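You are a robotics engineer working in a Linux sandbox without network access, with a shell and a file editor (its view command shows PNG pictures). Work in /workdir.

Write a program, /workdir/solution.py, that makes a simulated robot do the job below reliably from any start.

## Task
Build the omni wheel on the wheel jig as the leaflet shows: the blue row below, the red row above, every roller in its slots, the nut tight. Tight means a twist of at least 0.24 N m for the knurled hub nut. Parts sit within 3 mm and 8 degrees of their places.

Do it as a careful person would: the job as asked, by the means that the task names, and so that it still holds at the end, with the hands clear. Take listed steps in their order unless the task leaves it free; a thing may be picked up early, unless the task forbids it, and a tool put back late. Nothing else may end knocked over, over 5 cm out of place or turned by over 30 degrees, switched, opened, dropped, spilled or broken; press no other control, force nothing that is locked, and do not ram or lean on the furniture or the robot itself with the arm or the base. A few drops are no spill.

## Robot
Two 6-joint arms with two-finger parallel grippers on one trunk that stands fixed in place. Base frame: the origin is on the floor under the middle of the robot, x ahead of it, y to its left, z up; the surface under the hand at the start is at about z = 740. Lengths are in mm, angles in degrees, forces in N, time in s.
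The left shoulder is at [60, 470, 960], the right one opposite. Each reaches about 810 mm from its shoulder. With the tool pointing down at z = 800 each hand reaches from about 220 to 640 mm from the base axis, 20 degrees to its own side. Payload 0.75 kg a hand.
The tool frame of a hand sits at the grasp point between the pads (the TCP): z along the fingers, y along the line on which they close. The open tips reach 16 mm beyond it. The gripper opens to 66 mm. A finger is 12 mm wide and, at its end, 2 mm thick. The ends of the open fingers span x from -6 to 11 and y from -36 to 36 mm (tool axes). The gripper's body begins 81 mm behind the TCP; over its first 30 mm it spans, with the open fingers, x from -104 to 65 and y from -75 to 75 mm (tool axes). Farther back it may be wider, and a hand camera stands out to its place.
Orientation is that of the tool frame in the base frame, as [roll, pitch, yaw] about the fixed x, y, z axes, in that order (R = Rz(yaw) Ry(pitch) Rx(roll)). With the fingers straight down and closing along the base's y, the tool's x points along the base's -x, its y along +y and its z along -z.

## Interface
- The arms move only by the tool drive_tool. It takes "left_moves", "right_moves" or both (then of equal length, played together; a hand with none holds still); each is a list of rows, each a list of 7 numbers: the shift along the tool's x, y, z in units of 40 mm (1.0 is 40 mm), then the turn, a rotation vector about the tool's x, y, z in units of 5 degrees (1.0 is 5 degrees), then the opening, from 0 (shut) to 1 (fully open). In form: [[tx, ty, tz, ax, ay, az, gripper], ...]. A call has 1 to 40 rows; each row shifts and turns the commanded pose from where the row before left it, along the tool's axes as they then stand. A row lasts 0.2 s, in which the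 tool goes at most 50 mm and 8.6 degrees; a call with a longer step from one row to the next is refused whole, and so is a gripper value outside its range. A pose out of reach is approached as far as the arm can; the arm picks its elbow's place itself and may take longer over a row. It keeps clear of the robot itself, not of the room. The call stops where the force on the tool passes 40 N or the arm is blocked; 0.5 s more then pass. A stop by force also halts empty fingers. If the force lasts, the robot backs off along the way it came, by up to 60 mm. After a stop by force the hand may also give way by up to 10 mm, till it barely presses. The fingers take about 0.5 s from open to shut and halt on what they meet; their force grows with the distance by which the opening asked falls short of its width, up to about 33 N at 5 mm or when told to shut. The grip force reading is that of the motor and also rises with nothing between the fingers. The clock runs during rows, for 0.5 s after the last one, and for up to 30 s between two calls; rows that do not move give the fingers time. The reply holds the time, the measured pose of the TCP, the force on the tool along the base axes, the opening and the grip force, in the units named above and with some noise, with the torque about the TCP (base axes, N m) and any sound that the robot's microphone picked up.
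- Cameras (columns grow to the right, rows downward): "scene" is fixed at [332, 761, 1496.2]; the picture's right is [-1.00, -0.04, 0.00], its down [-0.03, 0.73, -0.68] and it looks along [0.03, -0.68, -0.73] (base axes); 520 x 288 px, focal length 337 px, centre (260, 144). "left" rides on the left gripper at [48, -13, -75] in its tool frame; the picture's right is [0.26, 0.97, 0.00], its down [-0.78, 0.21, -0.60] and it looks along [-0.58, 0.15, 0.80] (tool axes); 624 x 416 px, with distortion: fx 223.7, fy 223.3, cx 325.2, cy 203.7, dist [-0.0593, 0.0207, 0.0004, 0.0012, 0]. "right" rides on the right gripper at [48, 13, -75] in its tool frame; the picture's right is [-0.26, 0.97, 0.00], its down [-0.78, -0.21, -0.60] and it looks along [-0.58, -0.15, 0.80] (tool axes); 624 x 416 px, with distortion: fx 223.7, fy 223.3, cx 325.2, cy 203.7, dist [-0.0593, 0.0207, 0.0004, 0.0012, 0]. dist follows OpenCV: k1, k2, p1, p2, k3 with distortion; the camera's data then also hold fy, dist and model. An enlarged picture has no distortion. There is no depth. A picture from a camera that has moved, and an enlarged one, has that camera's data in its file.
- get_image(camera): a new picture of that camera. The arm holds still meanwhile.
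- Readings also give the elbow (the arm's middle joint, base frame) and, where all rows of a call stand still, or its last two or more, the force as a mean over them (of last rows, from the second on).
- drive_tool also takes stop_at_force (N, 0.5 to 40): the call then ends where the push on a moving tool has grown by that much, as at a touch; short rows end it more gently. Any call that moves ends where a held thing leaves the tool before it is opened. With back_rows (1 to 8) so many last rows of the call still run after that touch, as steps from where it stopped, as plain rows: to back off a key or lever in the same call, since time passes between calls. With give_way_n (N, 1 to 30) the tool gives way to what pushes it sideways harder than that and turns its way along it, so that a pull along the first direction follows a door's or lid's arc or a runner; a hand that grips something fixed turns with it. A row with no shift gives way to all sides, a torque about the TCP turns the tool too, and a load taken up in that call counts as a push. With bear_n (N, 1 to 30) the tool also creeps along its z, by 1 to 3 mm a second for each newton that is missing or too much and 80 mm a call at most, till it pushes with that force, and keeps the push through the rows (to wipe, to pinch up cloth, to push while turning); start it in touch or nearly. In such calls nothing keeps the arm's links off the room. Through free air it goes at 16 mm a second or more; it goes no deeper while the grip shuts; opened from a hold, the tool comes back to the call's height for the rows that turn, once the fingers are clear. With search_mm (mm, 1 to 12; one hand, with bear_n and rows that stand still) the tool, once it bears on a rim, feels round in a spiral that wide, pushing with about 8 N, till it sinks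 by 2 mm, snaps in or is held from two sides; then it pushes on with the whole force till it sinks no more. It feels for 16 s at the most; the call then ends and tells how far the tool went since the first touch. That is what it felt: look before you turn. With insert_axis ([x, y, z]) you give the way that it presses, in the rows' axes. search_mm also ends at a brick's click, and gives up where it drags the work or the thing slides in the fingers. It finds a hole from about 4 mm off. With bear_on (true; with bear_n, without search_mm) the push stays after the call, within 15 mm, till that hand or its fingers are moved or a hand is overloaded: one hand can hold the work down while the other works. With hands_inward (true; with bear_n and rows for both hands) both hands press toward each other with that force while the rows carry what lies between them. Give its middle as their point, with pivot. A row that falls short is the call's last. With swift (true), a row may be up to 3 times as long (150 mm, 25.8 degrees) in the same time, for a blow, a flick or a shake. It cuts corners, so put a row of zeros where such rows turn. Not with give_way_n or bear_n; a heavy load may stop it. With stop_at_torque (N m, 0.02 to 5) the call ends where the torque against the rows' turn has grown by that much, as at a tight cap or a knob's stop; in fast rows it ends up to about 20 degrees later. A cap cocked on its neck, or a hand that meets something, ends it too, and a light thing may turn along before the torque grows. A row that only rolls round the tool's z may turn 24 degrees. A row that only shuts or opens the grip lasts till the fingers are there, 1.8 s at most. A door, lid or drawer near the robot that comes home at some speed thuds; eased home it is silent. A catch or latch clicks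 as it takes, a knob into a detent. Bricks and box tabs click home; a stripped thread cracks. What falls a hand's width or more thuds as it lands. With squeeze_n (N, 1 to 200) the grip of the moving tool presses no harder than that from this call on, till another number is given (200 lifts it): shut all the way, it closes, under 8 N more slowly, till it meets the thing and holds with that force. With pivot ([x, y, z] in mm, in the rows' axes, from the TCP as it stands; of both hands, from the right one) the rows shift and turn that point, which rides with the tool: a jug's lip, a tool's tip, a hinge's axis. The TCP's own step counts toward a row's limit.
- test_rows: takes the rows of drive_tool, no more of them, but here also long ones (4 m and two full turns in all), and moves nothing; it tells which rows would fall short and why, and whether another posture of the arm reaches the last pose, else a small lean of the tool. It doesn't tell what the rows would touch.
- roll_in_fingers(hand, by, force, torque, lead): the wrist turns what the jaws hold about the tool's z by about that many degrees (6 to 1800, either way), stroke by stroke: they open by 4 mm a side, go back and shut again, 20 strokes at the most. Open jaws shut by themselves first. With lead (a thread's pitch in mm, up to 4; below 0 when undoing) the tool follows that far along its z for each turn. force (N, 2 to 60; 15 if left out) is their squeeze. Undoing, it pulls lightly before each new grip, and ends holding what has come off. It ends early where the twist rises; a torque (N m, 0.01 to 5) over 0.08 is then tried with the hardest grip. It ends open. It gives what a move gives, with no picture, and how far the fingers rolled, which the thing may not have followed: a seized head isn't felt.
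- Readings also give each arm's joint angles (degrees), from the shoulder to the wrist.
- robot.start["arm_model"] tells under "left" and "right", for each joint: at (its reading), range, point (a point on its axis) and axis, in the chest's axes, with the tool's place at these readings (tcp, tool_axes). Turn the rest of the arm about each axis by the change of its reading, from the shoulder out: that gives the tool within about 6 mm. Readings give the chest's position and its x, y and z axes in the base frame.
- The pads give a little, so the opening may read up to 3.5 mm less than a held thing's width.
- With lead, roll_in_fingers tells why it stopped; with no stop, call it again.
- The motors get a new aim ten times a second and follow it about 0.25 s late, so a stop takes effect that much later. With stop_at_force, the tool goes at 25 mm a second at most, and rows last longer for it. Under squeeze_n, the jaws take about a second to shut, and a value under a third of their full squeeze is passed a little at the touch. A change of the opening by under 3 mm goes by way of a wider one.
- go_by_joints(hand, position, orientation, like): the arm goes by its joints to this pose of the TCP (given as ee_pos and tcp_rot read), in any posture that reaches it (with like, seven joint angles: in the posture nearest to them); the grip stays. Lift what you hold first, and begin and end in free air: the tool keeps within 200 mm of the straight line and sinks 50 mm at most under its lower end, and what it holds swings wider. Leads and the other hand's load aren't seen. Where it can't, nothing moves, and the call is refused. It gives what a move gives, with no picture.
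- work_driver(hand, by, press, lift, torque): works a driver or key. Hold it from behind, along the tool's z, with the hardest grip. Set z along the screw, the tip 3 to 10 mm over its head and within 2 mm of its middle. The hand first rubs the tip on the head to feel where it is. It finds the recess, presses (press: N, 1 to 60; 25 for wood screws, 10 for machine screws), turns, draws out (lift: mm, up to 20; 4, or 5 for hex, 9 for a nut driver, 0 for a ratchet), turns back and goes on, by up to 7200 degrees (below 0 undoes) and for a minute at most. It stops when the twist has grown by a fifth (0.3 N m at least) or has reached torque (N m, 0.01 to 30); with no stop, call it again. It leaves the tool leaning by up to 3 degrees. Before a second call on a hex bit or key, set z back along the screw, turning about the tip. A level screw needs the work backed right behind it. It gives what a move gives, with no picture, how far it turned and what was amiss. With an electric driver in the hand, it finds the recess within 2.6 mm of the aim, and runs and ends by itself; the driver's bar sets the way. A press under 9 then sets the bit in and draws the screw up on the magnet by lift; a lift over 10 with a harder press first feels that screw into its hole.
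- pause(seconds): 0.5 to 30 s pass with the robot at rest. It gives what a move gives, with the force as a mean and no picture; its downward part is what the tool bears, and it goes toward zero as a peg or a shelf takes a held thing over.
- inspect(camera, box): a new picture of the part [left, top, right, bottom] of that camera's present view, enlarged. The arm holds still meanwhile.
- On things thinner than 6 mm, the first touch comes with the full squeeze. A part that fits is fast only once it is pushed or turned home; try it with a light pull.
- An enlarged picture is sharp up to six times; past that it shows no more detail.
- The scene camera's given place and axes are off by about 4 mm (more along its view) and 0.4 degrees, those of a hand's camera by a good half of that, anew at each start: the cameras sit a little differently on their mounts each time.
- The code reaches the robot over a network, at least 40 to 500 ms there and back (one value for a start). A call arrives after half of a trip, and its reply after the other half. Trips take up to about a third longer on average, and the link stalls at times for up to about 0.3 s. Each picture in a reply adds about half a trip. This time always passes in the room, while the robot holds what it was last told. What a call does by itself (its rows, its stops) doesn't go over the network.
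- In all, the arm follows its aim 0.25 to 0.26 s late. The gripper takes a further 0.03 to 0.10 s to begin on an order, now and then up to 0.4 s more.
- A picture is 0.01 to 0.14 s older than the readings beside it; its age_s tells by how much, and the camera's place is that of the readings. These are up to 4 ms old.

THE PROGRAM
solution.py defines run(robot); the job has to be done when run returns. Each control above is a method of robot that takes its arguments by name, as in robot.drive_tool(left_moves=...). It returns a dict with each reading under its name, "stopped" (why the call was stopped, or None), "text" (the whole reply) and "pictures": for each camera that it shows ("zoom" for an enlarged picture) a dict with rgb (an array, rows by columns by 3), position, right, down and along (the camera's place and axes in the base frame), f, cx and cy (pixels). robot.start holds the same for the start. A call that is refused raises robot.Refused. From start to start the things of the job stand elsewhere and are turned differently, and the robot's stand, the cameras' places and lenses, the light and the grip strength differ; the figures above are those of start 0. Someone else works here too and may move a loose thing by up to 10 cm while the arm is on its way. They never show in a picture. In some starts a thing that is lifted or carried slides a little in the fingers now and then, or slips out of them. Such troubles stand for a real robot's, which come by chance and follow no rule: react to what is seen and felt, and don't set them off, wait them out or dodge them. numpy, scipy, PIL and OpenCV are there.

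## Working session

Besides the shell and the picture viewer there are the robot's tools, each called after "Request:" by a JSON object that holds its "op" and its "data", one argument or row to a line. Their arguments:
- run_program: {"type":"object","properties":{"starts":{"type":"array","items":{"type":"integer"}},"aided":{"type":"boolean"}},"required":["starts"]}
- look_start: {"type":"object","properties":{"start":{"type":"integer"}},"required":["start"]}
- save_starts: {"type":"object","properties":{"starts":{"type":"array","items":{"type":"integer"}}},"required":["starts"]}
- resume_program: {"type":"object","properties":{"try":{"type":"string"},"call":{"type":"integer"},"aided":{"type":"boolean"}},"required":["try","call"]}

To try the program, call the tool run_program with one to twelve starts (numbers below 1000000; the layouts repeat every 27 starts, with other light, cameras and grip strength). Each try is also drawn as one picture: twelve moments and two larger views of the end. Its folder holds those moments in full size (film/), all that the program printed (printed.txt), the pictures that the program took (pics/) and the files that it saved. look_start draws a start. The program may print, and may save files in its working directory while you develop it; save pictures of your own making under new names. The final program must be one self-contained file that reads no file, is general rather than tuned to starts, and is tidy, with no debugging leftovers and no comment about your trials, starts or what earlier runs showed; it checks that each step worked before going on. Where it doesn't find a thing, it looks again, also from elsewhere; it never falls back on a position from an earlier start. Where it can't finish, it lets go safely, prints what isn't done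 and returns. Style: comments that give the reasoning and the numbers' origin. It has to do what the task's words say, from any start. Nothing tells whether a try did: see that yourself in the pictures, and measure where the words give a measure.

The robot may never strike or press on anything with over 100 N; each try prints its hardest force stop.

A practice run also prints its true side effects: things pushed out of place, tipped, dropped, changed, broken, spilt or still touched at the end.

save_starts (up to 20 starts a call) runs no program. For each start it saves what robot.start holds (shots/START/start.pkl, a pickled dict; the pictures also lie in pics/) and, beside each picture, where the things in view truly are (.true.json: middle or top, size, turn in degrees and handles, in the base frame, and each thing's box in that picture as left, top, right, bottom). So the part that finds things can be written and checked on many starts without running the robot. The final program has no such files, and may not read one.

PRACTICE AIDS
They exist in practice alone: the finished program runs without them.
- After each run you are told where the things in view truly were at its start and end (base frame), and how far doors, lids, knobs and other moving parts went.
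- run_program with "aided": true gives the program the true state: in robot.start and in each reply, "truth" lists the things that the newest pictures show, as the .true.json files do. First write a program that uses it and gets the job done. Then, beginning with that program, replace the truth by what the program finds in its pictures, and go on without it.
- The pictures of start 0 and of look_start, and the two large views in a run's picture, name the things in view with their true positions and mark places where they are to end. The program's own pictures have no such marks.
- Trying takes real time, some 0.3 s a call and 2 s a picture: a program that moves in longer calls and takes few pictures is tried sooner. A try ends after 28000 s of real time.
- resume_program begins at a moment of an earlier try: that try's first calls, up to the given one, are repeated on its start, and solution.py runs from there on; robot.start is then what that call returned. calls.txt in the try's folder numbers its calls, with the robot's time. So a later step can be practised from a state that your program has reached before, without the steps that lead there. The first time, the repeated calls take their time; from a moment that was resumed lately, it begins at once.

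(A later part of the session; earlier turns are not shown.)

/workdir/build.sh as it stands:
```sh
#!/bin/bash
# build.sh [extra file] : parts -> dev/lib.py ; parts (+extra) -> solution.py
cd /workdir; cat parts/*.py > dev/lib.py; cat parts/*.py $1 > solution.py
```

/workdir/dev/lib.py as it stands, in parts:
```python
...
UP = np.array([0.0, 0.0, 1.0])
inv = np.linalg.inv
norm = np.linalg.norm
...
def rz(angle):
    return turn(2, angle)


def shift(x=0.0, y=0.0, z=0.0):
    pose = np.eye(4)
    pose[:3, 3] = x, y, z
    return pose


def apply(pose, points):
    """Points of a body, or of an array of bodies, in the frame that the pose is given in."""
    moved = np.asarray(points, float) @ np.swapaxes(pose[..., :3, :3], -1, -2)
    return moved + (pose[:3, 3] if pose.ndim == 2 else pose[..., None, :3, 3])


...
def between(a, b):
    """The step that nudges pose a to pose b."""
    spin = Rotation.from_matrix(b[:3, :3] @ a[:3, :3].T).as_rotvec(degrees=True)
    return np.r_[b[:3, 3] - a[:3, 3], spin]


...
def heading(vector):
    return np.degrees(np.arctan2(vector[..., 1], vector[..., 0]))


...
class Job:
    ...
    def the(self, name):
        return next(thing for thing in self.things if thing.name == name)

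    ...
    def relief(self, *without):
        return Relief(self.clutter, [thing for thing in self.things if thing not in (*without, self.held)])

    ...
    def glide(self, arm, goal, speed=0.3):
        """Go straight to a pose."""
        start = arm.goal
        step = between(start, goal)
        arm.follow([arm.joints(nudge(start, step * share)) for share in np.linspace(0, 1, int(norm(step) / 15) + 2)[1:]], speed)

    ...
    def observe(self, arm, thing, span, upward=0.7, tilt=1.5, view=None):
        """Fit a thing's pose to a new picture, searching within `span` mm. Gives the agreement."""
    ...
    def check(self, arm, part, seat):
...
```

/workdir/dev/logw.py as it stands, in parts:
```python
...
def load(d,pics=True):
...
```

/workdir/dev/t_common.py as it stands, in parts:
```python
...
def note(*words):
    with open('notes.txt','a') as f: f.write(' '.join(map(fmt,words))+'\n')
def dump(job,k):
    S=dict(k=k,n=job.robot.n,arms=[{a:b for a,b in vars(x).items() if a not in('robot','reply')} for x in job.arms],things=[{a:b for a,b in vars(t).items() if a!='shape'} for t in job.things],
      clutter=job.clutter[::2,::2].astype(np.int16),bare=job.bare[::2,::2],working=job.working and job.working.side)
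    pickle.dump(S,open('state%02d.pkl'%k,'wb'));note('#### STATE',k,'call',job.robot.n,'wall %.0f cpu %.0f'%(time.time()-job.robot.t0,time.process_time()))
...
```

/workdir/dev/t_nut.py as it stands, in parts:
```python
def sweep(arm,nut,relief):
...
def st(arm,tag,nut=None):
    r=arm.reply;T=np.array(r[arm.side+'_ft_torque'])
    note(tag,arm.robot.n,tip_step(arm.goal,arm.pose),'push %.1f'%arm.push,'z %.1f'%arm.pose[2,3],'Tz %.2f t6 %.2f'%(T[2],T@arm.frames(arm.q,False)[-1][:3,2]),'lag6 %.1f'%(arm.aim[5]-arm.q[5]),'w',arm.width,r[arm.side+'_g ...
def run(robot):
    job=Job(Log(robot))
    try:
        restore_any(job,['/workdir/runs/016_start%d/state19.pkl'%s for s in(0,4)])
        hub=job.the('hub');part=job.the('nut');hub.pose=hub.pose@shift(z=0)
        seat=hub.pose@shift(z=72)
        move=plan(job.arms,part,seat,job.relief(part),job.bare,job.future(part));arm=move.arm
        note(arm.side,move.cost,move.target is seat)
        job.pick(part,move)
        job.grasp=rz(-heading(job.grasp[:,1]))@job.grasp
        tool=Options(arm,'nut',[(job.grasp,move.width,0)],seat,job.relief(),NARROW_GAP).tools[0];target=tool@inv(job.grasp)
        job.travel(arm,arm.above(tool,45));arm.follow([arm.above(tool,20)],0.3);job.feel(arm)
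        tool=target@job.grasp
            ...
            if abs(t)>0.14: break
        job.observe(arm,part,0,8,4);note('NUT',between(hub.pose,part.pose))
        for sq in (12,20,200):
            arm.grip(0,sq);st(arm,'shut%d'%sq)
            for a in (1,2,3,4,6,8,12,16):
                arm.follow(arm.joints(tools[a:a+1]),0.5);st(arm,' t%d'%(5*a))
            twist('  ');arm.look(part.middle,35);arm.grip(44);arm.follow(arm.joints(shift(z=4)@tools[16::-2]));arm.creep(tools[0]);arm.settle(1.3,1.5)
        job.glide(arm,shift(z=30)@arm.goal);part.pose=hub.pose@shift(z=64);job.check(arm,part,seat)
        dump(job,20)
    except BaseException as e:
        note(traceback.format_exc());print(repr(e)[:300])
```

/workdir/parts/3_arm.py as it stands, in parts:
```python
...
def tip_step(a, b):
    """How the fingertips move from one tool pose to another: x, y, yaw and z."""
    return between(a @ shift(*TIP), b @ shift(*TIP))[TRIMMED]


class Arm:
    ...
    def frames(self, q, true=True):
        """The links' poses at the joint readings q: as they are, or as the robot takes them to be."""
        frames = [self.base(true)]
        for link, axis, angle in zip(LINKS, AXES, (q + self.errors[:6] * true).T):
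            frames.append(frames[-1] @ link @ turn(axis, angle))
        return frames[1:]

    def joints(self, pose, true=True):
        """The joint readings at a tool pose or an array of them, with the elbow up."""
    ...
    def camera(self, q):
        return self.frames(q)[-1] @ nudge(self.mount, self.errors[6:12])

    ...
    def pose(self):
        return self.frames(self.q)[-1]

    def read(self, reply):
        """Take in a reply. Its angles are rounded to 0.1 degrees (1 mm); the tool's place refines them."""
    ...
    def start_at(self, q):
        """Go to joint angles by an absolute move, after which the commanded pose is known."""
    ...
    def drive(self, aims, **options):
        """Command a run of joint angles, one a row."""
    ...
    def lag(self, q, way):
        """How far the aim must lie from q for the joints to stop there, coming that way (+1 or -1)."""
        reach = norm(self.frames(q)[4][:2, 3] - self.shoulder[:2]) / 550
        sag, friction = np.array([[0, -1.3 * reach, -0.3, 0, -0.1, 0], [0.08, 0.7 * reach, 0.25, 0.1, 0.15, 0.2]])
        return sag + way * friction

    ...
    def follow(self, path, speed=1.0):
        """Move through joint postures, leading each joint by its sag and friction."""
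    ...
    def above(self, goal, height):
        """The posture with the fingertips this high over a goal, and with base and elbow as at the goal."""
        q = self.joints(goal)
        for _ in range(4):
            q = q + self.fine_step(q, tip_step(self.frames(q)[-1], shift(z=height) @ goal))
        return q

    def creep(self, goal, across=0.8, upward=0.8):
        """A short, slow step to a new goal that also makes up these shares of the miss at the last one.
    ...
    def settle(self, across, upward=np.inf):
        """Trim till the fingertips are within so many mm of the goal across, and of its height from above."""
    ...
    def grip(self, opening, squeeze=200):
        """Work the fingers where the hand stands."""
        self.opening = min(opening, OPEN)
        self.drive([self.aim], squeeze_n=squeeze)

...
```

```bash
cd /workdir; sed -n '/sweep/,$p' runs/020_start4/notes.txt | grep -v -E "^(left|chest|  at)" | cut -c1-200 | sed 's/ \[\]$//'
```

```text
sweep 12.21 25 33
saw 1037 nut [-0.1 0.0 0.3 -0.8 0.5 0.0] 0.69
shut 1042 [-0.0 0.1 -0.0 0.5] push 0.9 z 862.3 Tz -0.16 t6 0.01 lag6 -0.2 w 32.50 12.30
turn0 1043 [-2.1 0.9 -0.1 -1.3] push 0.3 z 860.5 Tz 0.17 t6 0.06 lag6 -0.1 w 32.30 12.10
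   t6 0.023 0.016 lag6 -0.1
time: 2326.0
right_ee_pos: [507.7, -58.5, 857.9]
right_tcp_rot: [-178.6, 32.4, 164.8]
right_wrist_force: [-6.9, -9.8, 0.3]
right_mean force: [-7.81, -10.68, -0.94]
right_ft_torque: [0.3, 0.01, 0.16]
right_gripper_width: 32.3
right_grip_force: 11.7
right_joint angles: [52.1, 51.6, 0.0, 52.5, -33.0, 67.5, 78.3]
right_elbow: [226.9, -255.0, 1099.5]
turn1 1051 [-2.7 0.9 0.1 -2.3] push 0.0 z 859.0 Tz 0.17 t6 -0.01 lag6 0.2 w 32.30 12.60
turn2 1057 [-2.2 0.8 0.2 -0.5] push 1.0 z 860.4 Tz 0.17 t6 0.01 lag6 0.4 w 32.30 12.50
turn3 1062 [-1.4 0.4 -0.1 1.5] push 1.8 z 861.9 Tz 0.20 t6 0.03 lag6 0.0 w 32.70 9.90
shut 1067 [0.3 -0.0 0.0 -0.6] push -0.0 z 859.3 Tz 0.23 t6 -0.03 lag6 -0.3 w 32.30 9.90
turn4 1068 [-2.7 0.6 0.3 -0.6] push 0.5 z 859.4 Tz 0.16 t6 0.02 lag6 0.8 w 32.30 10.80
turn5 1074 [-3.1 0.4 0.1 -0.7] push 1.4 z 858.9 Tz 0.13 t6 0.07 lag6 0.2 w 32.40 10.40
turn6 1080 [-2.1 0.5 -0.1 -0.9] push -0.4 z 858.2 Tz 0.15 t6 0.05 lag6 0.5 w 32.50 9.90
turn7 1087 [-1.9 0.4 0.1 -2.3] push -1.1 z 856.4 Tz 0.13 t6 0.05 lag6 0.7 w 32.50 9.50
shut 1093 [-0.5 -0.6 -0.0 -3.9] push -1.2 z 854.2 Tz -0.03 t6 -0.06 lag6 -0.5 w 32.60 9.80
turn8 1094 [-3.7 1.2 -0.0 -3.5] push -0.6 z 854.7 Tz 0.10 t6 0.08 lag6 0.2 w 32.00 12.70
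turn9 1101 [-2.6 0.6 0.0 -3.0] push -2.1 z 854.7 Tz 0.15 t6 0.03 lag6 0.9 w 32.60 10.20
turn10 1107 [-2.6 0.3 -0.1 -2.1] push -1.6 z 855.2 Tz 0.21 t6 -0.01 lag6 0.7 w 32.50 9.50
turn11 1113 [-2.5 1.1 -0.1 -1.6] push -2.7 z 855.2 Tz 0.11 t6 0.08 lag6 1.0 w 32.10 10.00
shut 1119 [0.2 -1.0 0.0 -3.2] push -1.4 z 853.2 Tz 0.10 t6 0.01 lag6 -0.8 w 32.70 10.40
turn12 1120 [-3.0 1.2 -0.2 -2.6] push -3.7 z 853.8 Tz 0.12 t6 0.09 lag6 1.4 w 32.70 9.80
   t6 0.024 0.052 lag6 1.4
turn13 1128 [-2.5 1.3 0.2 1.6] push -0.8 z 857.6 Tz 0.13 t6 0.08 lag6 1.3 w 32.60 10.60
   t6 0.030 0.055 lag6 1.2
turn14 1136 [-2.3 1.1 -0.1 2.1] push -0.3 z 857.6 Tz 0.16 t6 -0.01 lag6 0.9 w 32.70 10.00
   t6 -0.039 -0.003 lag6 0.9
turn15 1144 [-2.1 1.3 -0.2 1.9] push -2.1 z 856.9 Tz 0.15 t6 0.01 lag6 1.2 w 32.80 10.50
   t6 -0.021 0.034 lag6 1.2
shut 1150 [-0.0 -0.4 -0.0 1.1] push -1.8 z 855.7 Tz -0.04 t6 0.03 lag6 -1.7 w 32.60 13.00
turn16 1151 [-1.2 1.0 -0.3 3.1] push -2.1 z 857.7 Tz 0.12 t6 0.01 lag6 1.2 w 32.90 10.50
   t6 0.038 0.026 lag6 1.2
turn17 1159 [-1.8 1.2 -0.0 3.3] push -1.7 z 857.8 Tz 0.17 t6 -0.04 lag6 1.5 w 32.50 10.00
   t6 -0.020 -0.037 lag6 1.5
Traceback (most recent call last):
  File "solution.py", line 1369, in run
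    arm.follow(arm.joints(tools[2::2]),1.15);st(arm,'turn%d'%k)
    ~~~~~~~~~~^^^^^^^^^^^^^^^^^^^^^^^^^^^^^^
  File "solution.py", line 337, in follow
    self.drive(aims[1:] + aims[-1:])
    ~~~~~~~~~~^^^^^^^^^^^^^^^^^^^^^^
  File "solution.py", line 305, in drive
    self.heed()
    ~~~~~~~~~^^
  File "solution.py", line 312, in heed
    raise Trouble(self.reply["stopped"] or f"the {self.side} arm fell short")
<run_path>.Trouble: stopped in row 21 (right hand): the held thing left the tool; the commanded pose is now the measured one
```

```bash
cd /workdir && export OMP_NUM_THREADS=1; ls runs/020_start4/ runs/020_start4/film; tail -12 runs/020_start4/calls.txt; cat > /tmp/d.py <<'E'
import sys;sys.path.insert(0,'/workdir/dev')
from off import *
L=load('/workdir/runs/020_start4',False)
for x in L[-10:]:
    r=x[2];print(x[0],len(x[1].get('right_moves',[])),[r.get('right_'+k) for k in('ee_pos','tcp_rot','wrist_force','ft_torque','gripper_width')])
print(L[-1][2]['text'][-500:])
E
python /tmp/d.py
```

```text
runs/020_start4/:
calls.txt
film
film.png
log.pkl
notes.txt
pics
printed.txt
solution.py

runs/020_start4/film:
00_2246s.png
01_2246s.png
02_2366s.png
03_2366s.png
04_2366s.png
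05_2492s.png
06_2492s.png
07_2623s.png
08_2623s.png
09_2623s.png
10_2683s.png
11_2683s.png
1156 2654.0 s drive_tool
1157 2655.2 s drive_tool
1158 2656.7 s drive_tool
1159 2663.1 s drive_tool
1160 2664.3 s pause
1161 2665.6 s pause
1162 2667.5 s drive_tool
1163 2674.3 s drive_tool
1164 2675.6 s drive_tool
1165 2676.7 s drive_tool
1166 2678.2 s drive_tool
1167 2683.2 s drive_tool
drive_tool 1 [[512.1, -61.6, 850.3], [178.0, 32.6, -75.3], [-11.2, -5.6, 1.2], [-0.01, -0.33, -0.15], 32.5]
drive_tool 28 [[508.1, -58.1, 855.2], [-177.6, 31.9, 165.4], [-9.2, -13.4, -1.4], [0.16, -0.15, 0.17], 32.5]
pause 0 [[508.1, -58.1, 855.2], [-177.6, 31.9, 165.3], [-10.1, -13.2, -0.4], [0.17, -0.13, 0.15], 32.5]
pause 0 [[508.1, -58.1, 855.2], [-177.6, 31.9, 165.3], [-9.2, -11.4, -0.4], [0.15, -0.14, 0.16], 32.5]
drive_tool 1 [[507.7, -58.3, 855.3], [-177.5, 31.9, 165.2], [-4.7, -6.1, -0.7], [0.21, -0.12, 0.13], 43.3]
drive_tool 30 [[513.7, -61.3, 862.9], [178.5, 32.5, -75.7], [-14.9, -9.7, -0.3], [0.19, -0.15, -0.15], 43.3]
drive_tool 3 [[512.6, -61.0, 858.5], [178.7, 32.7, -75.0], [-1.1, -0.3, 4.4], [-0.15, 0.15, 0.18], 43.3]
drive_tool 2 [[511.2, -61.8, 850.2], [177.8, 32.5, -75.4], [-8.0, -4.5, 1.4], [-0.06, -0.11, 0.04], 43.3]
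drive_tool 1 [[511.5, -61.3, 850.5], [177.8, 32.7, -75.5], [-13.2, -7.3, 0.3], [0.16, -0.18, -0.13], 32.7]
drive_tool 28 [[506.8, -56.9, 851.4], [-179.0, 30.7, -156.0], [7.0, 8.3, -0.6], [-0.19, 0.09, -0.03], 0.2]
, -156.0]
right_wrist_force: [7.0, 8.3, -0.6]
right_ft_torque: [-0.19, 0.09, -0.03]
right_gripper_width: 0.2
right_grip_force: 20.1
right_joint angles: [46.8, 40.9, 0.0, 73.6, -20.0, 38.9, 35.7]
right_elbow: [225.1, -295.4, 1149.2]
right joints allow a turn about the tool's z of: [140.0, -210.0]
chest position: [0.1, -0.2, 960.1]
chest axes: [[1.0, 0.0, 0.0], [0.0, 1.0, 0.0], [0.0, 0.0, 1.0]]
stopped in row 21 (right hand): the held thing left the tool; the commanded pose is now the measured one
```

View /workdir/runs/020_start4/film.png

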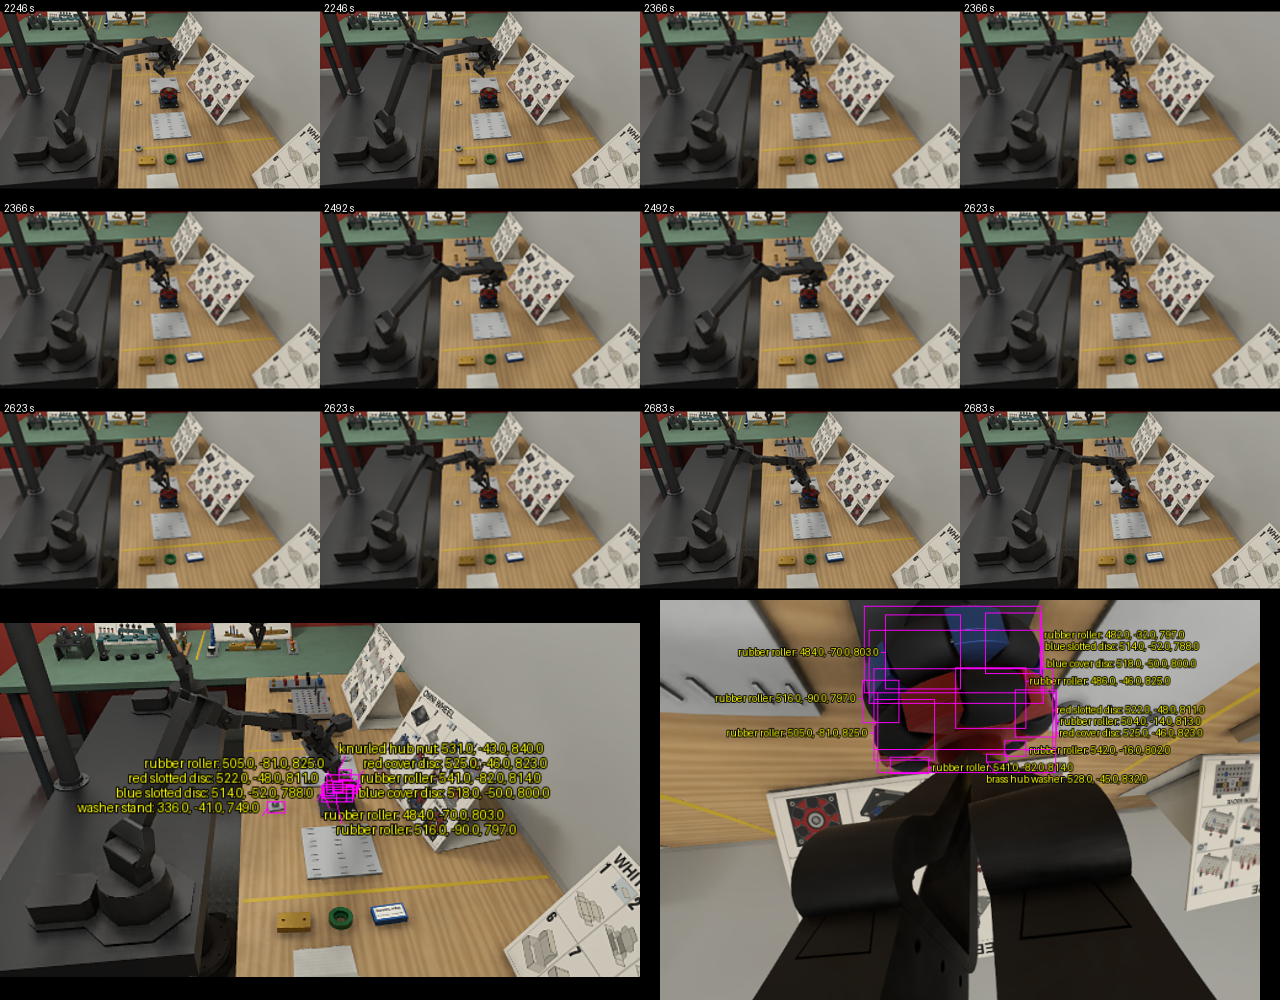

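```bash
cd /workdir && export OMP_NUM_THREADS=1
python - <<'E'
p='dev/t_nut.py';s=open(p).read()
a=s.index("        hub=job.the('hub')");b=s.index("        dump(job,20)")
s=s[:a]+'''        hub=job.the('hub');part=job.the('nut');part.pose=hub.pose@shift(z=71.3);part.mounted=True;arm=job.arms[1]
        arm.read(job.robot.pause(seconds=0.5));arm.opening=44;q=arm.q
        ways=sweep(arm,shift(*part.pose[:3,3]),job.relief(part));part.pose=hub.pose@shift(z=64)
        arm.goal=arm.pose;arm.start_at(q+arm.lag(q,1));st(arm,'sync')
        def tool(a,z=0): return shift(*part.pose[:3,3]+z*UP)@rz(-np.asarray(a))@ways[0]
        def back(a):
            arm.grip(44);arm.start_at(arm.aim);st(arm,'sync');arm.follow([*arm.joints(tool(np.linspace(a,0,8),8)),arm.above(tool(0),3)]);job.observe(arm,part,0,2,4);note('NUT',between(hub.pose,part.pose))
            part.pose=hub.pose@shift(z=64);arm.creep(tool(0));arm.settle(1,1.5)
        def t6(): return np.array(arm.reply[arm.side+'_ft_torque'])@arm.frames(arm.q,False)[-1][:3,2]
        back(0)
        arm.grip(0);st(arm,'shut');hot=0
        for a in range(4,100,4):
            arm.follow([arm.joints(tool(a))]);st(arm,' t%d'%a)
            hot+=abs(t6())>0.13
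            if hot>=4: break
        job.observe(arm,part,0,2,4);note('NUT',between(hub.pose,part.pose));part.pose=hub.pose@shift(z=64)
        back(a)
        for lim in (0.1,0.25):
            arm.grip(0);st(arm,'shut')
            Q=arm.joints(tool(np.arange(3,19,3)))
            try: arm.drive([q+arm.lag(q,np.sign(Q[1]-Q[0])) for q in Q],stop_at_torque=lim)
            except Trouble: pass
            st(arm,'stop%.2f'%lim);note(between(tool(0),arm.pose))
            back(10)
        arm.grip(44);arm.follow([*arm.joints(tool(np.linspace(0,60,8),8)),arm.above(tool(60),3)]);arm.creep(tool(60));arm.settle(1,1.5);arm.grip(0);st(arm,'shut')
        for a in (62,64,66,68,70,72,70,68,66,64,62,60,58,56,54,52,50,48,46,44,42,40,36,32):
            arm.follow([arm.joints(tool(a))]);st(arm,' u%d'%a)
        arm.grip(44);job.glide(arm,shift(z=30)@arm.goal);job.check(arm,part,part.pose)
'''+s[b:]
open('dev/t_nut2.py','w').write(s)
E
./build.sh "dev/t_common.py dev/t_nut2.py"
```

```text
(no output)
```

Request:
{"op": "resume_program", "data": {
  "try": "020_start4",
  "call": 1165
}}

```text
start 4: the program ran to its end; ended at 2795 s after 82 calls; force stops 0; side effects: none; picture: runs/021_start4/film.png
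truly, at the start (base frame, mm): hexagon hub middle [362.0, 180.0, 776.0], turned 96.0 degrees; blue slotted disc middle [446.0, 76.0, 758.0], turned -84.0 degrees; blue cover disc middle [414.0, 292.0, 748.0], turned 176.0 degrees; rubber roller middle [293.0, -204.0, 751.0], turned -134.0 degrees; rubber roller middle [586.0, -47.0, 751.0], turned 54.0 degrees; rubber roller middle [691.0, -399.0, 751.0], turned -91.0 degrees; rubber roller middle [572.0, -406.0, 751.0], turned -155.0 degrees; rubber roller middle [404.0, -240.0, 759.0], turned -71.0 degrees; rubber roller middle [406.0, -51.0, 751.0], turned 162.0 degrees; red slotted disc middle [572.0, 73.0, 758.0], turned -73.0 degrees; red cover disc middle [596.0, 260.0, 754.0], turned 161.0 degrees; rubber roller middle [473.0, -93.0, 761.0], turned -123.0 degrees; rubber roller middle [471.0, -156.0, 759.0], turned 148.0 degrees; rubber roller middle [408.0, -4.0, 751.0], turned -91.0 degrees; rubber roller middle [658.0, -231.0, 751.0], turned 2.0 degrees; rubber roller middle [684.0, -342.0, 751.0], turned -26.0 degrees
truly, at the end (base frame, mm): hexagon hub middle [510.0, -55.0, 804.0], turned -27.0 degrees; blue slotted disc middle [510.0, -55.0, 783.0], turned -147.0 degrees; blue cover disc middle [510.0, -55.0, 795.0], turned 92.0 degrees; rubber roller middle [531.0, -88.0, 810.0], turned -58.0 degrees; rubber roller middle [472.0, -56.0, 810.0], turned -178.0 degrees; rubber roller middle [529.0, -21.0, 810.0], turned 62.0 degrees; red slotted disc middle [510.0, -55.0, 808.0], turned -58.0 degrees; red cover disc middle [510.0, -55.0, 820.0], turned 62.0 degrees; rubber roller middle [477.0, -75.0, 785.0], turned -147.0 degrees; rubber roller middle [493.0, -89.0, 810.0], turned 62.0 degrees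; rubber roller middle [549.0, -53.0, 810.0], turned 2.0 degrees; rubber roller middle [512.0, -93.0, 785.0], turned 93.0 degrees; rubber roller middle [545.0, -72.0, 785.0], turned -27.0 degrees; rubber roller middle [490.0, -22.0, 810.0], turned 122.0 degrees; brass hub washer middle [510.0, -55.0, 830.0], turned -41.0 degrees; knurled hub nut middle [510.0, -55.0, 838.0], turned -37.0 degrees
```

```bash
cd /workdir; cat runs/021_start4/notes.txt | cut -c1-200 | sed 's/ \[\]$//'
```

```text
sweep 12.21 25 33
sync 1004 [-0.6 -0.2 0.0 -1.2] push -0.2 z 851.0 Tz 0.15 t6 -0.04 lag6 0.2 w 43.80 0.00
sync 1006 [-0.9 -0.3 0.0 -1.7] push -0.3 z 850.5 Tz 0.01 t6 0.03 lag6 0.2 w 43.80 0.10
saw 1008 nut [-0.2 -1.2 1.2 -1.1 -0.3 0.0] 0.57
NUT [0.1 -1.0 65.2 -1.1 -0.3 0.0]
shut 1010 [1.0 -0.9 -0.2 -2.2] push -1.9 z 852.2 Tz -0.12 t6 -0.05 lag6 0.1 w 31.90 25.70
 t4 1011 [0.3 -1.6 1.0 -2.6] push -6.2 z 851.9 Tz 0.25 t6 -0.12 lag6 1.4 w 31.90 25.60
 t8 1012 [0.1 -2.1 1.2 -2.7] push -5.7 z 851.8 Tz 0.41 t6 -0.24 lag6 1.7 w 31.90 25.10
 t12 1013 [-0.2 -2.3 1.6 -2.8] push -6.5 z 851.7 Tz 0.42 t6 -0.21 lag6 1.9 w 31.90 25.10
 t16 1014 [-0.5 -2.4 1.5 -2.7] push -6.3 z 851.8 Tz 0.46 t6 -0.25 lag6 1.7 w 31.90 25.10
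 t20 1015 [-0.8 -2.3 1.6 -2.5] push -6.4 z 852.0 Tz 0.45 t6 -0.21 lag6 1.6 w 31.90 25.60
saw 1016 nut [0.2 -0.9 1.1 0.6 1.3 -0.0] 0.50
NUT [0.4 -0.7 65.1 0.6 1.3 -0.0]
sync 1018 [0.4 -1.6 0.2 -1.7] push -6.2 z 852.8 Tz 0.15 t6 -0.06 lag6 0.3 w 43.90 0.10
saw 1020 nut [-0.3 -1.3 1.6 -1.6 0.2 0.0] 0.69
NUT [-0.1 -1.0 65.6 -1.6 0.2 0.0]
shut 1026 [0.6 0.7 -0.2 -3.9] push -0.0 z 850.6 Tz -0.06 t6 0.02 lag6 -0.2 w 33.50 26.40
stop0.10 1027 [0.0 0.0 0.0 0.0] push -0.0 z 850.9 Tz -0.13 t6 -0.00 lag6 0.2 w 33.20 26.50 ['stopped in row 3 (right hand): the torque grew by the amount asked; the commanded pose is now the measured 
[0.4 -1.6 -3.5 -0.4 -0.6 -1.1]
sync 1029 [-0.7 -0.6 0.2 -0.7] push 0.0 z 850.2 Tz 0.17 t6 -0.05 lag6 0.3 w 44.20 0.00
saw 1031 nut [-0.1 -1.3 1.3 -1.5 -0.2 0.0] 0.61
NUT [0.1 -1.0 65.3 -1.5 -0.2 0.0]
shut 1033 [0.1 1.2 0.2 -1.1] push 0.5 z 853.3 Tz 0.12 t6 -0.02 lag6 0.0 w 32.90 26.10
stop0.25 1034 [0.3 -0.9 -17.0 -2.1] push -6.0 z 852.4 Tz 0.33 t6 -0.10 lag6 1.1 w 32.00 26.00
[-1.7 -1.0 -2.0 -0.4 -0.4 -17.0]
sync 1036 [0.3 -0.8 -18.0 -1.9] push -5.8 z 852.6 Tz -0.12 t6 0.03 lag6 -0.0 w 43.90 0.10
saw 1038 nut [-0.2 -1.0 1.3 -1.3 0.2 0.0] 0.62
NUT [-0.0 -0.7 65.3 -1.3 0.2 0.0]
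shut 1045 [-0.4 0.7 0.2 0.8] push 0.7 z 855.1 Tz 0.00 t6 0.05 lag6 0.4 w 33.20 25.70
 u62 1046 [-0.8 0.7 0.9 0.7] push -1.2 z 855.2 Tz 0.16 t6 -0.06 lag6 1.2 w 33.20 25.90
 u64 1047 [-0.7 0.7 1.2 0.8] push -1.1 z 855.2 Tz 0.20 t6 -0.13 lag6 1.8 w 33.20 25.80
 u66 1048 [-1.0 0.2 0.9 0.7] push -0.7 z 855.2 Tz 0.16 t6 -0.06 lag6 1.3 w 33.20 25.80
 u68 1049 [-0.7 0.5 0.4 0.8] push -0.1 z 855.2 Tz 0.13 t6 -0.03 lag6 0.5 w 32.90 26.20
 u70 1050 [-1.2 0.0 0.5 0.8] push 0.5 z 855.2 Tz 0.12 t6 -0.02 lag6 0.9 w 32.80 25.70
 u72 1051 [-1.0 0.3 0.3 0.9] push 1.1 z 855.3 Tz 0.12 t6 -0.00 lag6 0.2 w 32.30 25.90
 u70 1052 [-0.7 0.1 -0.1 0.8] push -0.8 z 855.2 Tz -0.08 t6 0.03 lag6 -0.7 w 32.30 26.00
 u68 1053 [0.2 0.8 -0.3 0.8] push -2.2 z 855.3 Tz -0.04 t6 0.02 lag6 -0.7 w 32.30 26.20
 u66 1054 [-0.1 0.8 -0.5 0.8] push -2.9 z 855.3 Tz -0.10 t6 0.03 lag6 -1.1 w 32.30 25.90
 u64 1055 [-0.1 0.8 -1.0 0.7] push -3.1 z 855.2 Tz -0.26 t6 0.17 lag6 -1.3 w 32.60 25.60
 u62 1056 [-0.2 0.6 -1.3 0.6] push -3.1 z 855.0 Tz -0.24 t6 0.17 lag6 -1.9 w 32.70 25.90
 u60 1057 [-0.2 0.7 -0.8 0.7] push -2.7 z 855.1 Tz -0.26 t6 0.18 lag6 -1.2 w 32.80 25.90
 u58 1058 [-0.2 0.7 -0.9 0.9] push -2.1 z 855.3 Tz -0.25 t6 0.14 lag6 -1.5 w 32.80 25.80
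 u56 1059 [-0.7 0.4 -0.7 0.7] push -1.2 z 855.2 Tz -0.25 t6 0.15 lag6 -1.6 w 32.80 26.00
 u54 1060 [-0.9 -0.1 -0.7 0.8] push 0.1 z 855.2 Tz -0.19 t6 0.06 lag6 -1.1 w 32.80 25.90
 u52 1061 [-1.4 -0.5 -0.5 0.7] push 0.8 z 855.1 Tz -0.17 t6 0.05 lag6 -1.2 w 32.80 25.70
 u50 1062 [-1.2 -0.3 0.0 0.7] push 0.6 z 855.1 Tz -0.15 t6 0.02 lag6 -0.2 w 32.70 25.90
 u48 1063 [-0.8 0.2 0.0 0.6] push 0.3 z 855.1 Tz -0.10 t6 -0.05 lag6 -0.4 w 32.70 25.60
 u46 1064 [-1.0 0.0 0.3 0.7] push 0.9 z 855.1 Tz -0.05 t6 -0.08 lag6 -0.1 w 32.50 26.30
 u44 1065 [-0.6 0.0 -0.1 0.7] push 0.6 z 855.1 Tz -0.14 t6 -0.05 lag6 -0.4 w 32.30 26.00
 u42 1066 [-0.5 0.2 -0.6 0.7] push 0.8 z 855.1 Tz -0.32 t6 0.17 lag6 -0.8 w 32.10 26.40
 u40 1067 [-0.5 0.3 -1.1 0.6] push 0.4 z 855.0 Tz -0.32 t6 0.11 lag6 -1.9 w 32.10 26.10
 u36 1068 [-0.5 -0.0 -1.6 0.6] push 0.7 z 855.0 Tz -0.49 t6 0.29 lag6 -2.2 w 32.00 26.30
 u32 1069 [-0.6 0.1 -1.9 0.6] push 0.9 z 855.0 Tz -0.49 t6 0.32 lag6 -2.7 w 32.00 26.60
check 1084 jig [512.0 -52.0 739.5] hub [-0.1 -0.5 0.7 0.2 0.5 -58.8]
    nut [0.3 0.5 -0.8 1.9 -1.0 -0.0] 0.64
#### STATE 20 call 1084 wall 197 cpu 2
```

```bash
cd /workdir && export OMP_NUM_THREADS=1
python - <<'E'
p='dev/t_nut2.py';s=open(p).read()
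a=s.index("        back(0)\n");b=s.index("        arm.grip(44);job.glide")
s=s[:a]+'''        def row(tag):
            r=arm.reply;T=np.array(r[arm.side+'_ft_torque']);m=tip_step(arm.goal,arm.pose);t=t6()
            local=apply(inv(arm.camera(arm.q)),part.middle);c=arm.middle+arm.focal*local[:2]/local[2]
            tr=job.robot.inspect(camera=arm.side,box=np.r_[c-[24,16],c+[24,16]].round().tolist())['truth']
            if tag=='first': note(tr)
            tr=tr['things'] if isinstance(tr,dict) else tr
            D={x['name']:x for x in tr};g=lambda n:[D[n][k] for k in D[n] if 'turn' in k or 'yaw' in k][0] if n in D else None
            note(tag,'yaw %.0f'%heading(arm.pose[:,1]),'nut',g('knurled hub nut'),'cov',g('red cover disc'),'t6 %.2f Tz %.2f lag %.1f'%(t,T[2],arm.aim[5]-arm.q[5]),'w %.1f'%arm.width,m,D.get('knurled hub nut',{}).get('centre'))
        def series(tag,A):
            for a in A:
                arm.follow([arm.joints(tool(a,-1))]);row('%s%d'%(tag,a))
                if norm(tip_step(arm.goal,arm.pose)[:2])>3.5 or arm.width<30: break
            return a
        def to(a,b):
            arm.grip(44);arm.start_at(arm.aim);arm.follow([*arm.joints(tool(np.linspace(a,b,8),8)),arm.above(tool(b),3)]);arm.creep(tool(b,-1));arm.settle(0.8,1);arm.grip(0);row('shut')
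        row('first')
        to(0,30);a=series('t',range(34,75,4))
        to(a,90);a=series('u',range(86,19,-4))
        to(a,20);a=series('t',range(24,111,4))
'''+s[b:]
open('dev/t_nut3.py','w').write(s)
E
./build.sh "dev/t_common.py dev/t_nut3.py"
```

```text
(no output)
```

Request:
{"op": "resume_program", "data": {
  "try": "020_start4",
  "call": 1165,
  "aided": true
}}

```text
start 4: the program ran to its end; ended at 2811 s after 136 calls; force stops 0; side effects: none; picture: runs/022_start4/film.png
truly, at the start (base frame, mm): hexagon hub middle [362.0, 180.0, 776.0], turned 96.0 degrees; blue slotted disc middle [446.0, 76.0, 758.0], turned -84.0 degrees; blue cover disc middle [414.0, 292.0, 748.0], turned 176.0 degrees; rubber roller middle [293.0, -204.0, 751.0], turned -134.0 degrees; rubber roller middle [586.0, -47.0, 751.0], turned 54.0 degrees; rubber roller middle [691.0, -399.0, 751.0], turned -91.0 degrees; rubber roller middle [572.0, -406.0, 751.0], turned -155.0 degrees; rubber roller middle [404.0, -240.0, 759.0], turned -71.0 degrees; rubber roller middle [406.0, -51.0, 751.0], turned 162.0 degrees; red slotted disc middle [572.0, 73.0, 758.0], turned -73.0 degrees; red cover disc middle [596.0, 260.0, 754.0], turned 161.0 degrees; rubber roller middle [473.0, -93.0, 761.0], turned -123.0 degrees; rubber roller middle [471.0, -156.0, 759.0], turned 148.0 degrees; rubber roller middle [408.0, -4.0, 751.0], turned -91.0 degrees; rubber roller middle [658.0, -231.0, 751.0], turned 2.0 degrees; rubber roller middle [684.0, -342.0, 751.0], turned -26.0 degrees
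truly, at the end (base frame, mm): hexagon hub middle [510.0, -55.0, 804.0], turned -33.0 degrees; blue slotted disc middle [510.0, -55.0, 783.0], turned -153.0 degrees; blue cover disc middle [510.0, -55.0, 795.0], turned 86.0 degrees; rubber roller middle [527.0, -90.0, 810.0], turned -64.0 degrees; rubber roller middle [472.0, -53.0, 810.0], turned 176.0 degrees; rubber roller middle [545.0, -37.0, 785.0], turned 26.0 degrees; rubber roller middle [532.0, -23.0, 810.0], turned 56.0 degrees; red slotted disc middle [510.0, -55.0, 808.0], turned -64.0 degrees; red cover disc middle [510.0, -55.0, 820.0], turned 56.0 degrees; rubber roller middle [476.0, -72.0, 785.0], turned -153.0 degrees; rubber roller middle [490.0, -88.0, 810.0], turned 56.0 degrees; rubber roller middle [549.0, -58.0, 810.0], turned -4.0 degrees; rubber roller middle [508.0, -94.0, 785.0], turned 87.0 degrees; rubber roller middle [543.0, -76.0, 785.0], turned -33.0 degrees; rubber roller middle [494.0, -20.0, 810.0], turned 116.0 degrees; brass hub washer middle [510.0, -55.0, 830.0], turned -47.0 degrees
```

```bash
cd /workdir; cat runs/022_start4/notes.txt | cut -c1-200 | sed 's/ \[\]$//; s/\.0\b//g; s/\.00\b//g'
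```

```text
sweep 12.21 25 33
sync 1004 [-0.6 -0.2 0 -1.2] push -0.2 z 851 Tz 0.15 t6 -0.04 lag6 0.2 w 43.80 0
[{'name': 'hexagon hub', 'centre': [510, -55, 804], 'size': [36, 42, 72], 'yaw': -31, 'tilt': 0, 'foot_top_z': [768, 840]}, {'name': 'blue slotted disc', 'centre': [510, -55, 783
first yaw -165 nut -33 cov 58 t6 -0.04 Tz 0.15 lag 0.2 w 43.8 [-0.6 -0.2 0 -1.2] [510 -55 838]
shut yaw 165 nut -33 cov 58 t6 0.05 Tz 0.04 lag 0.1 w 31.9 [-0.7 -0 0.1 -1] [510 -55 838]
t34 yaw 162 nut -35 cov 56 t6 -0.08 Tz 0.27 lag 0.7 w 31.9 [-0.8 1 0.7 -1.1] [510 -54 838]
t38 yaw 158 nut -37 cov 56 t6 -0.28 Tz 0.46 lag 1.7 w 31.9 [-0.9 1 1.5 -1.3] [510 -55 838]
t42 yaw 154 nut -41 cov 56 t6 -0.20 Tz 0.36 lag 1.1 w 31.9 [-0.7 1.1 1.4 -1.3] [510 -55 838]
t46 yaw 150 nut -44 cov 56 t6 -0.17 Tz 0.35 lag 1.8 w 31.9 [-0.5 0.8 1.5 -1.4] [510 -55 838]
t50 yaw 146 nut -48 cov 56 t6 -0.17 Tz 0.32 lag 1.8 w 31.9 [-0.6 0.7 1.3 -1.3] [510 -55 838]
t54 yaw 143 nut -52 cov 56 t6 -0.17 Tz 0.32 lag 2.2 w 31.9 [-0.7 0.8 1.5 -1.4] [510 -55 838]
t58 yaw 138 nut -56 cov 56 t6 -0.15 Tz 0.26 lag 1.6 w 31.9 [-0.7 0.8 1.3 -1.4] [510 -55 838]
t62 yaw 134 nut -60 cov 56 t6 -0.16 Tz 0.26 lag 1.1 w 31.9 [-0.8 0.8 1.2 -1.4] [510 -55 838]
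t66 yaw 131 nut -63 cov 56 t6 -0.26 Tz 0.38 lag 2.1 w 32.3 [-1.2 0.6 1.7 -1.1] [510 -55 838]
t70 yaw 127 nut -63 cov 56 t6 -0.25 Tz 0.37 lag 2.3 w 32.4 [-2.2 -0.2 2 -0.8] [510 -55 838]
t74 yaw 122 nut -63 cov 56 t6 -0.14 Tz 0.27 lag 1.3 w 32.7 [-2 0 1 -0.8] [510 -55 838]
shut yaw 105 nut -62 cov 57 t6 -0.06 Tz -0.11 lag 0.4 w 32.3 [-0.6 0.5 0.2 -0.9] [510 -55 838]
u86 yaw 109 nut -58 cov 61 t6 -0.08 Tz -0.11 lag -0.1 w 32.3 [-0.3 0.5 0.2 -0.9] [510 -55 838]
u82 yaw 112 nut -57 cov 62 t6 0.22 Tz -0.47 lag -1.6 w 32 [-0.2 0.6 -1.3 -1.1] [510 -55 838]
u78 yaw 115 nut -56 cov 62 t6 0.28 Tz -0.48 lag -2.6 w 32.5 [-0.6 0.1 -1.7 -1.1] [510 -55 838]
u74 yaw 120 nut -56 cov 62 t6 0.14 Tz -0.30 lag -1.8 w 32.8 [0.2 0.5 -1.1 -0.9] [510 -55 838]
u70 yaw 124 nut -56 cov 62 t6 0.09 Tz -0.22 lag -1.4 w 33 [-0.2 0.3 -0.9 -1] [510 -55 838]
u66 yaw 129 nut -56 cov 62 t6 0.05 Tz -0.13 lag -0.3 w 32.8 [-1.1 -0.2 -0.2 -1.2] [510 -55 838]
u62 yaw 133 nut -56 cov 62 t6 -0.03 Tz -0.04 lag -0.3 w 32.4 [-1.3 -0.4 0.1 -1.3] [510 -55 838]
u58 yaw 137 nut -56 cov 62 t6 0.03 Tz -0.17 lag -0.5 w 32.1 [-1.9 -0.6 -0.2 -1.3] [510 -55 838]
u54 yaw 140 nut -56 cov 62 t6 0.20 Tz -0.33 lag -2.1 w 32.1 [-1.8 -0.9 -1.2 -1.2] [510 -55 838]
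u50 yaw 144 nut -52 cov 62 t6 0.20 Tz -0.33 lag -1 w 32.1 [-1.6 -1 -0.7 -1.2] [510 -55 838]
u46 yaw 148 nut -49 cov 62 t6 0.13 Tz -0.31 lag -1.5 w 32.1 [-1.6 -1 -1.1 -1.2] [510 -55 838]
u42 yaw 152 nut -45 cov 62 t6 0.13 Tz -0.31 lag -1.1 w 32.3 [-1.3 -1.4 -0.9 -1.3] [510 -55 838]
u38 yaw 156 nut -41 cov 62 t6 0.15 Tz -0.28 lag -0.9 w 32.3 [-1.1 -1.2 -0.6 -1.4] [510 -55 838]
u34 yaw 160 nut -37 cov 62 t6 0.12 Tz -0.31 lag -1.1 w 32.3 [-1.1 -1.2 -0.8 -1.3] [510 -55 838]
u30 yaw 164 nut -33 cov 62 t6 0.19 Tz -0.38 lag -1.4 w 32.3 [-0.7 -1.3 -1.1 -1.1] [510 -55 838]
u26 yaw 168 nut -29 cov 62 t6 0.16 Tz -0.38 lag -1.2 w 32.3 [-0.7 -1.4 -1 -1.1] [510 -55 838]
u22 yaw 172 nut -25 cov 62 t6 0.14 Tz -0.31 lag -0.9 w 32.3 [-0.8 -1.3 -0.8 -1.1] [510 -55 838]
shut yaw 174 nut -25 cov 62 t6 0.09 Tz 0.12 lag -0.4 w 32.6 [0.7 -0 -0.6 -1.8] [511 -54 839]
t24 yaw 171 nut -28 cov 59 t6 -0.03 Tz 0.07 lag 0.7 w 32.5 [-0.3 0.3 0.3 -1.8] [511 -54 838]
t28 yaw 168 nut -31 cov 56 t6 -0.06 Tz 0.28 lag 0.9 w 32.3 [-0.6 0.2 0.8 -1.7] [510 -54 838]
t32 yaw 164 nut -33 cov 56 t6 -0.06 Tz 0.31 lag 0.8 w 32.3 [-0.7 0.2 1.1 -1.7] [510 -54 838]
t36 yaw 160 nut -37 cov 56 t6 -0.08 Tz 0.31 lag 0.6 w 32.1 [-0.7 0.3 0.8 -1.7] [510 -54 838]
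t40 yaw 156 nut -40 cov 56 t6 -0.20 Tz 0.32 lag 1.4 w 32.1 [-0.9 0.3 1.1 -1.4] [510 -55 838]
t44 yaw 152 nut -44 cov 56 t6 -0.12 Tz 0.31 lag 1.5 w 32.1 [-0.9 0.2 1.1 -1.6] [510 -55 838]
t48 yaw 148 nut -48 cov 56 t6 -0.22 Tz 0.26 lag 1 w 32.1 [-1 0.1 1 -1.5] [510 -55 838]
t52 yaw 144 nut -51 cov 56 t6 -0.12 Tz 0.31 lag 0.9 w 32.1 [-1 0.3 1 -1.5] [510 -55 838]
t56 yaw 140 nut -55 cov 56 t6 -0.20 Tz 0.30 lag 1.8 w 32.1 [-1.2 0.4 1.4 -1.6] [510 -55 838]
t60 yaw 136 nut -59 cov 56 t6 -0.14 Tz 0.29 lag 1.3 w 32.1 [-1.3 0.4 1.1 -1.5] [510 -55 838]
t64 yaw 133 nut -62 cov 56 t6 -0.24 Tz 0.37 lag 2.3 w 32.1 [-1.4 0.3 1.7 -1.4] [510 -55 838]
t68 yaw 129 nut -64 cov 56 t6 -0.21 Tz 0.30 lag 2.2 w 32.1 [-2.3 -0.3 1.6 -1] [509 -55 838]
t72 yaw 124 nut -69 cov 56 t6 -0.19 Tz 0.32 lag 1.2 w 32.1 [-2.1 0.1 1.3 -1.1] [509 -55 838]
t76 yaw 121 nut -72 cov 56 t6 -0.27 Tz 0.38 lag 1.9 w 32.1 [-2.1 0.4 1.7 -1.1] [510 -55 838]
t80 yaw 116 nut -76 cov 56 t6 -0.23 Tz 0.49 lag 1.7 w 32.1 [-1.9 0.4 1.5 -1.4] [510 -55 838]
t84 yaw 113 nut -79 cov 56 t6 -0.27 Tz 0.43 lag 2.4 w 32.2 [-2.1 0.4 2 -1.4] [510 -55 838]
t88 yaw 109 nut -83 cov 56 t6 -0.30 Tz 0.50 lag 2.2 w 32.2 [-2 0.5 1.9 -1.4] [510 -55 838]
t92 yaw 105 nut -87 cov 56 t6 -0.26 Tz 0.49 lag 2.4 w 32.2 [-2.1 0.7 2 -1.5] [510 -55 838]
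t96 yaw 101 nut -91 cov 56 t6 -0.34 Tz 0.62 lag 2.7 w 32.4 [-2 0.7 2.2 -1.3] [510 -55 838]
t100 yaw 97 nut -92 cov 56 t6 -0.34 Tz 0.53 lag 1.9 w 32.7 [-2.8 0.6 1.9 -1.4] [510 -55 838]
t104 yaw 92 nut -93 cov 56 t6 -0.20 Tz 0.42 lag 1.4 w 32.7 [-3.6 0.8 1.4 -1.3] [510 -55 838]
check 1138 jig [512.2 -52.2 739.5] hub [0.1 -0.2 0.8 -0.3 0.9 -58.8]
    nut [0.4 0.3 -0.7 1.7 -1 -0] 0.63
#### STATE 20 call 1138 wall 421 cpu 2
```

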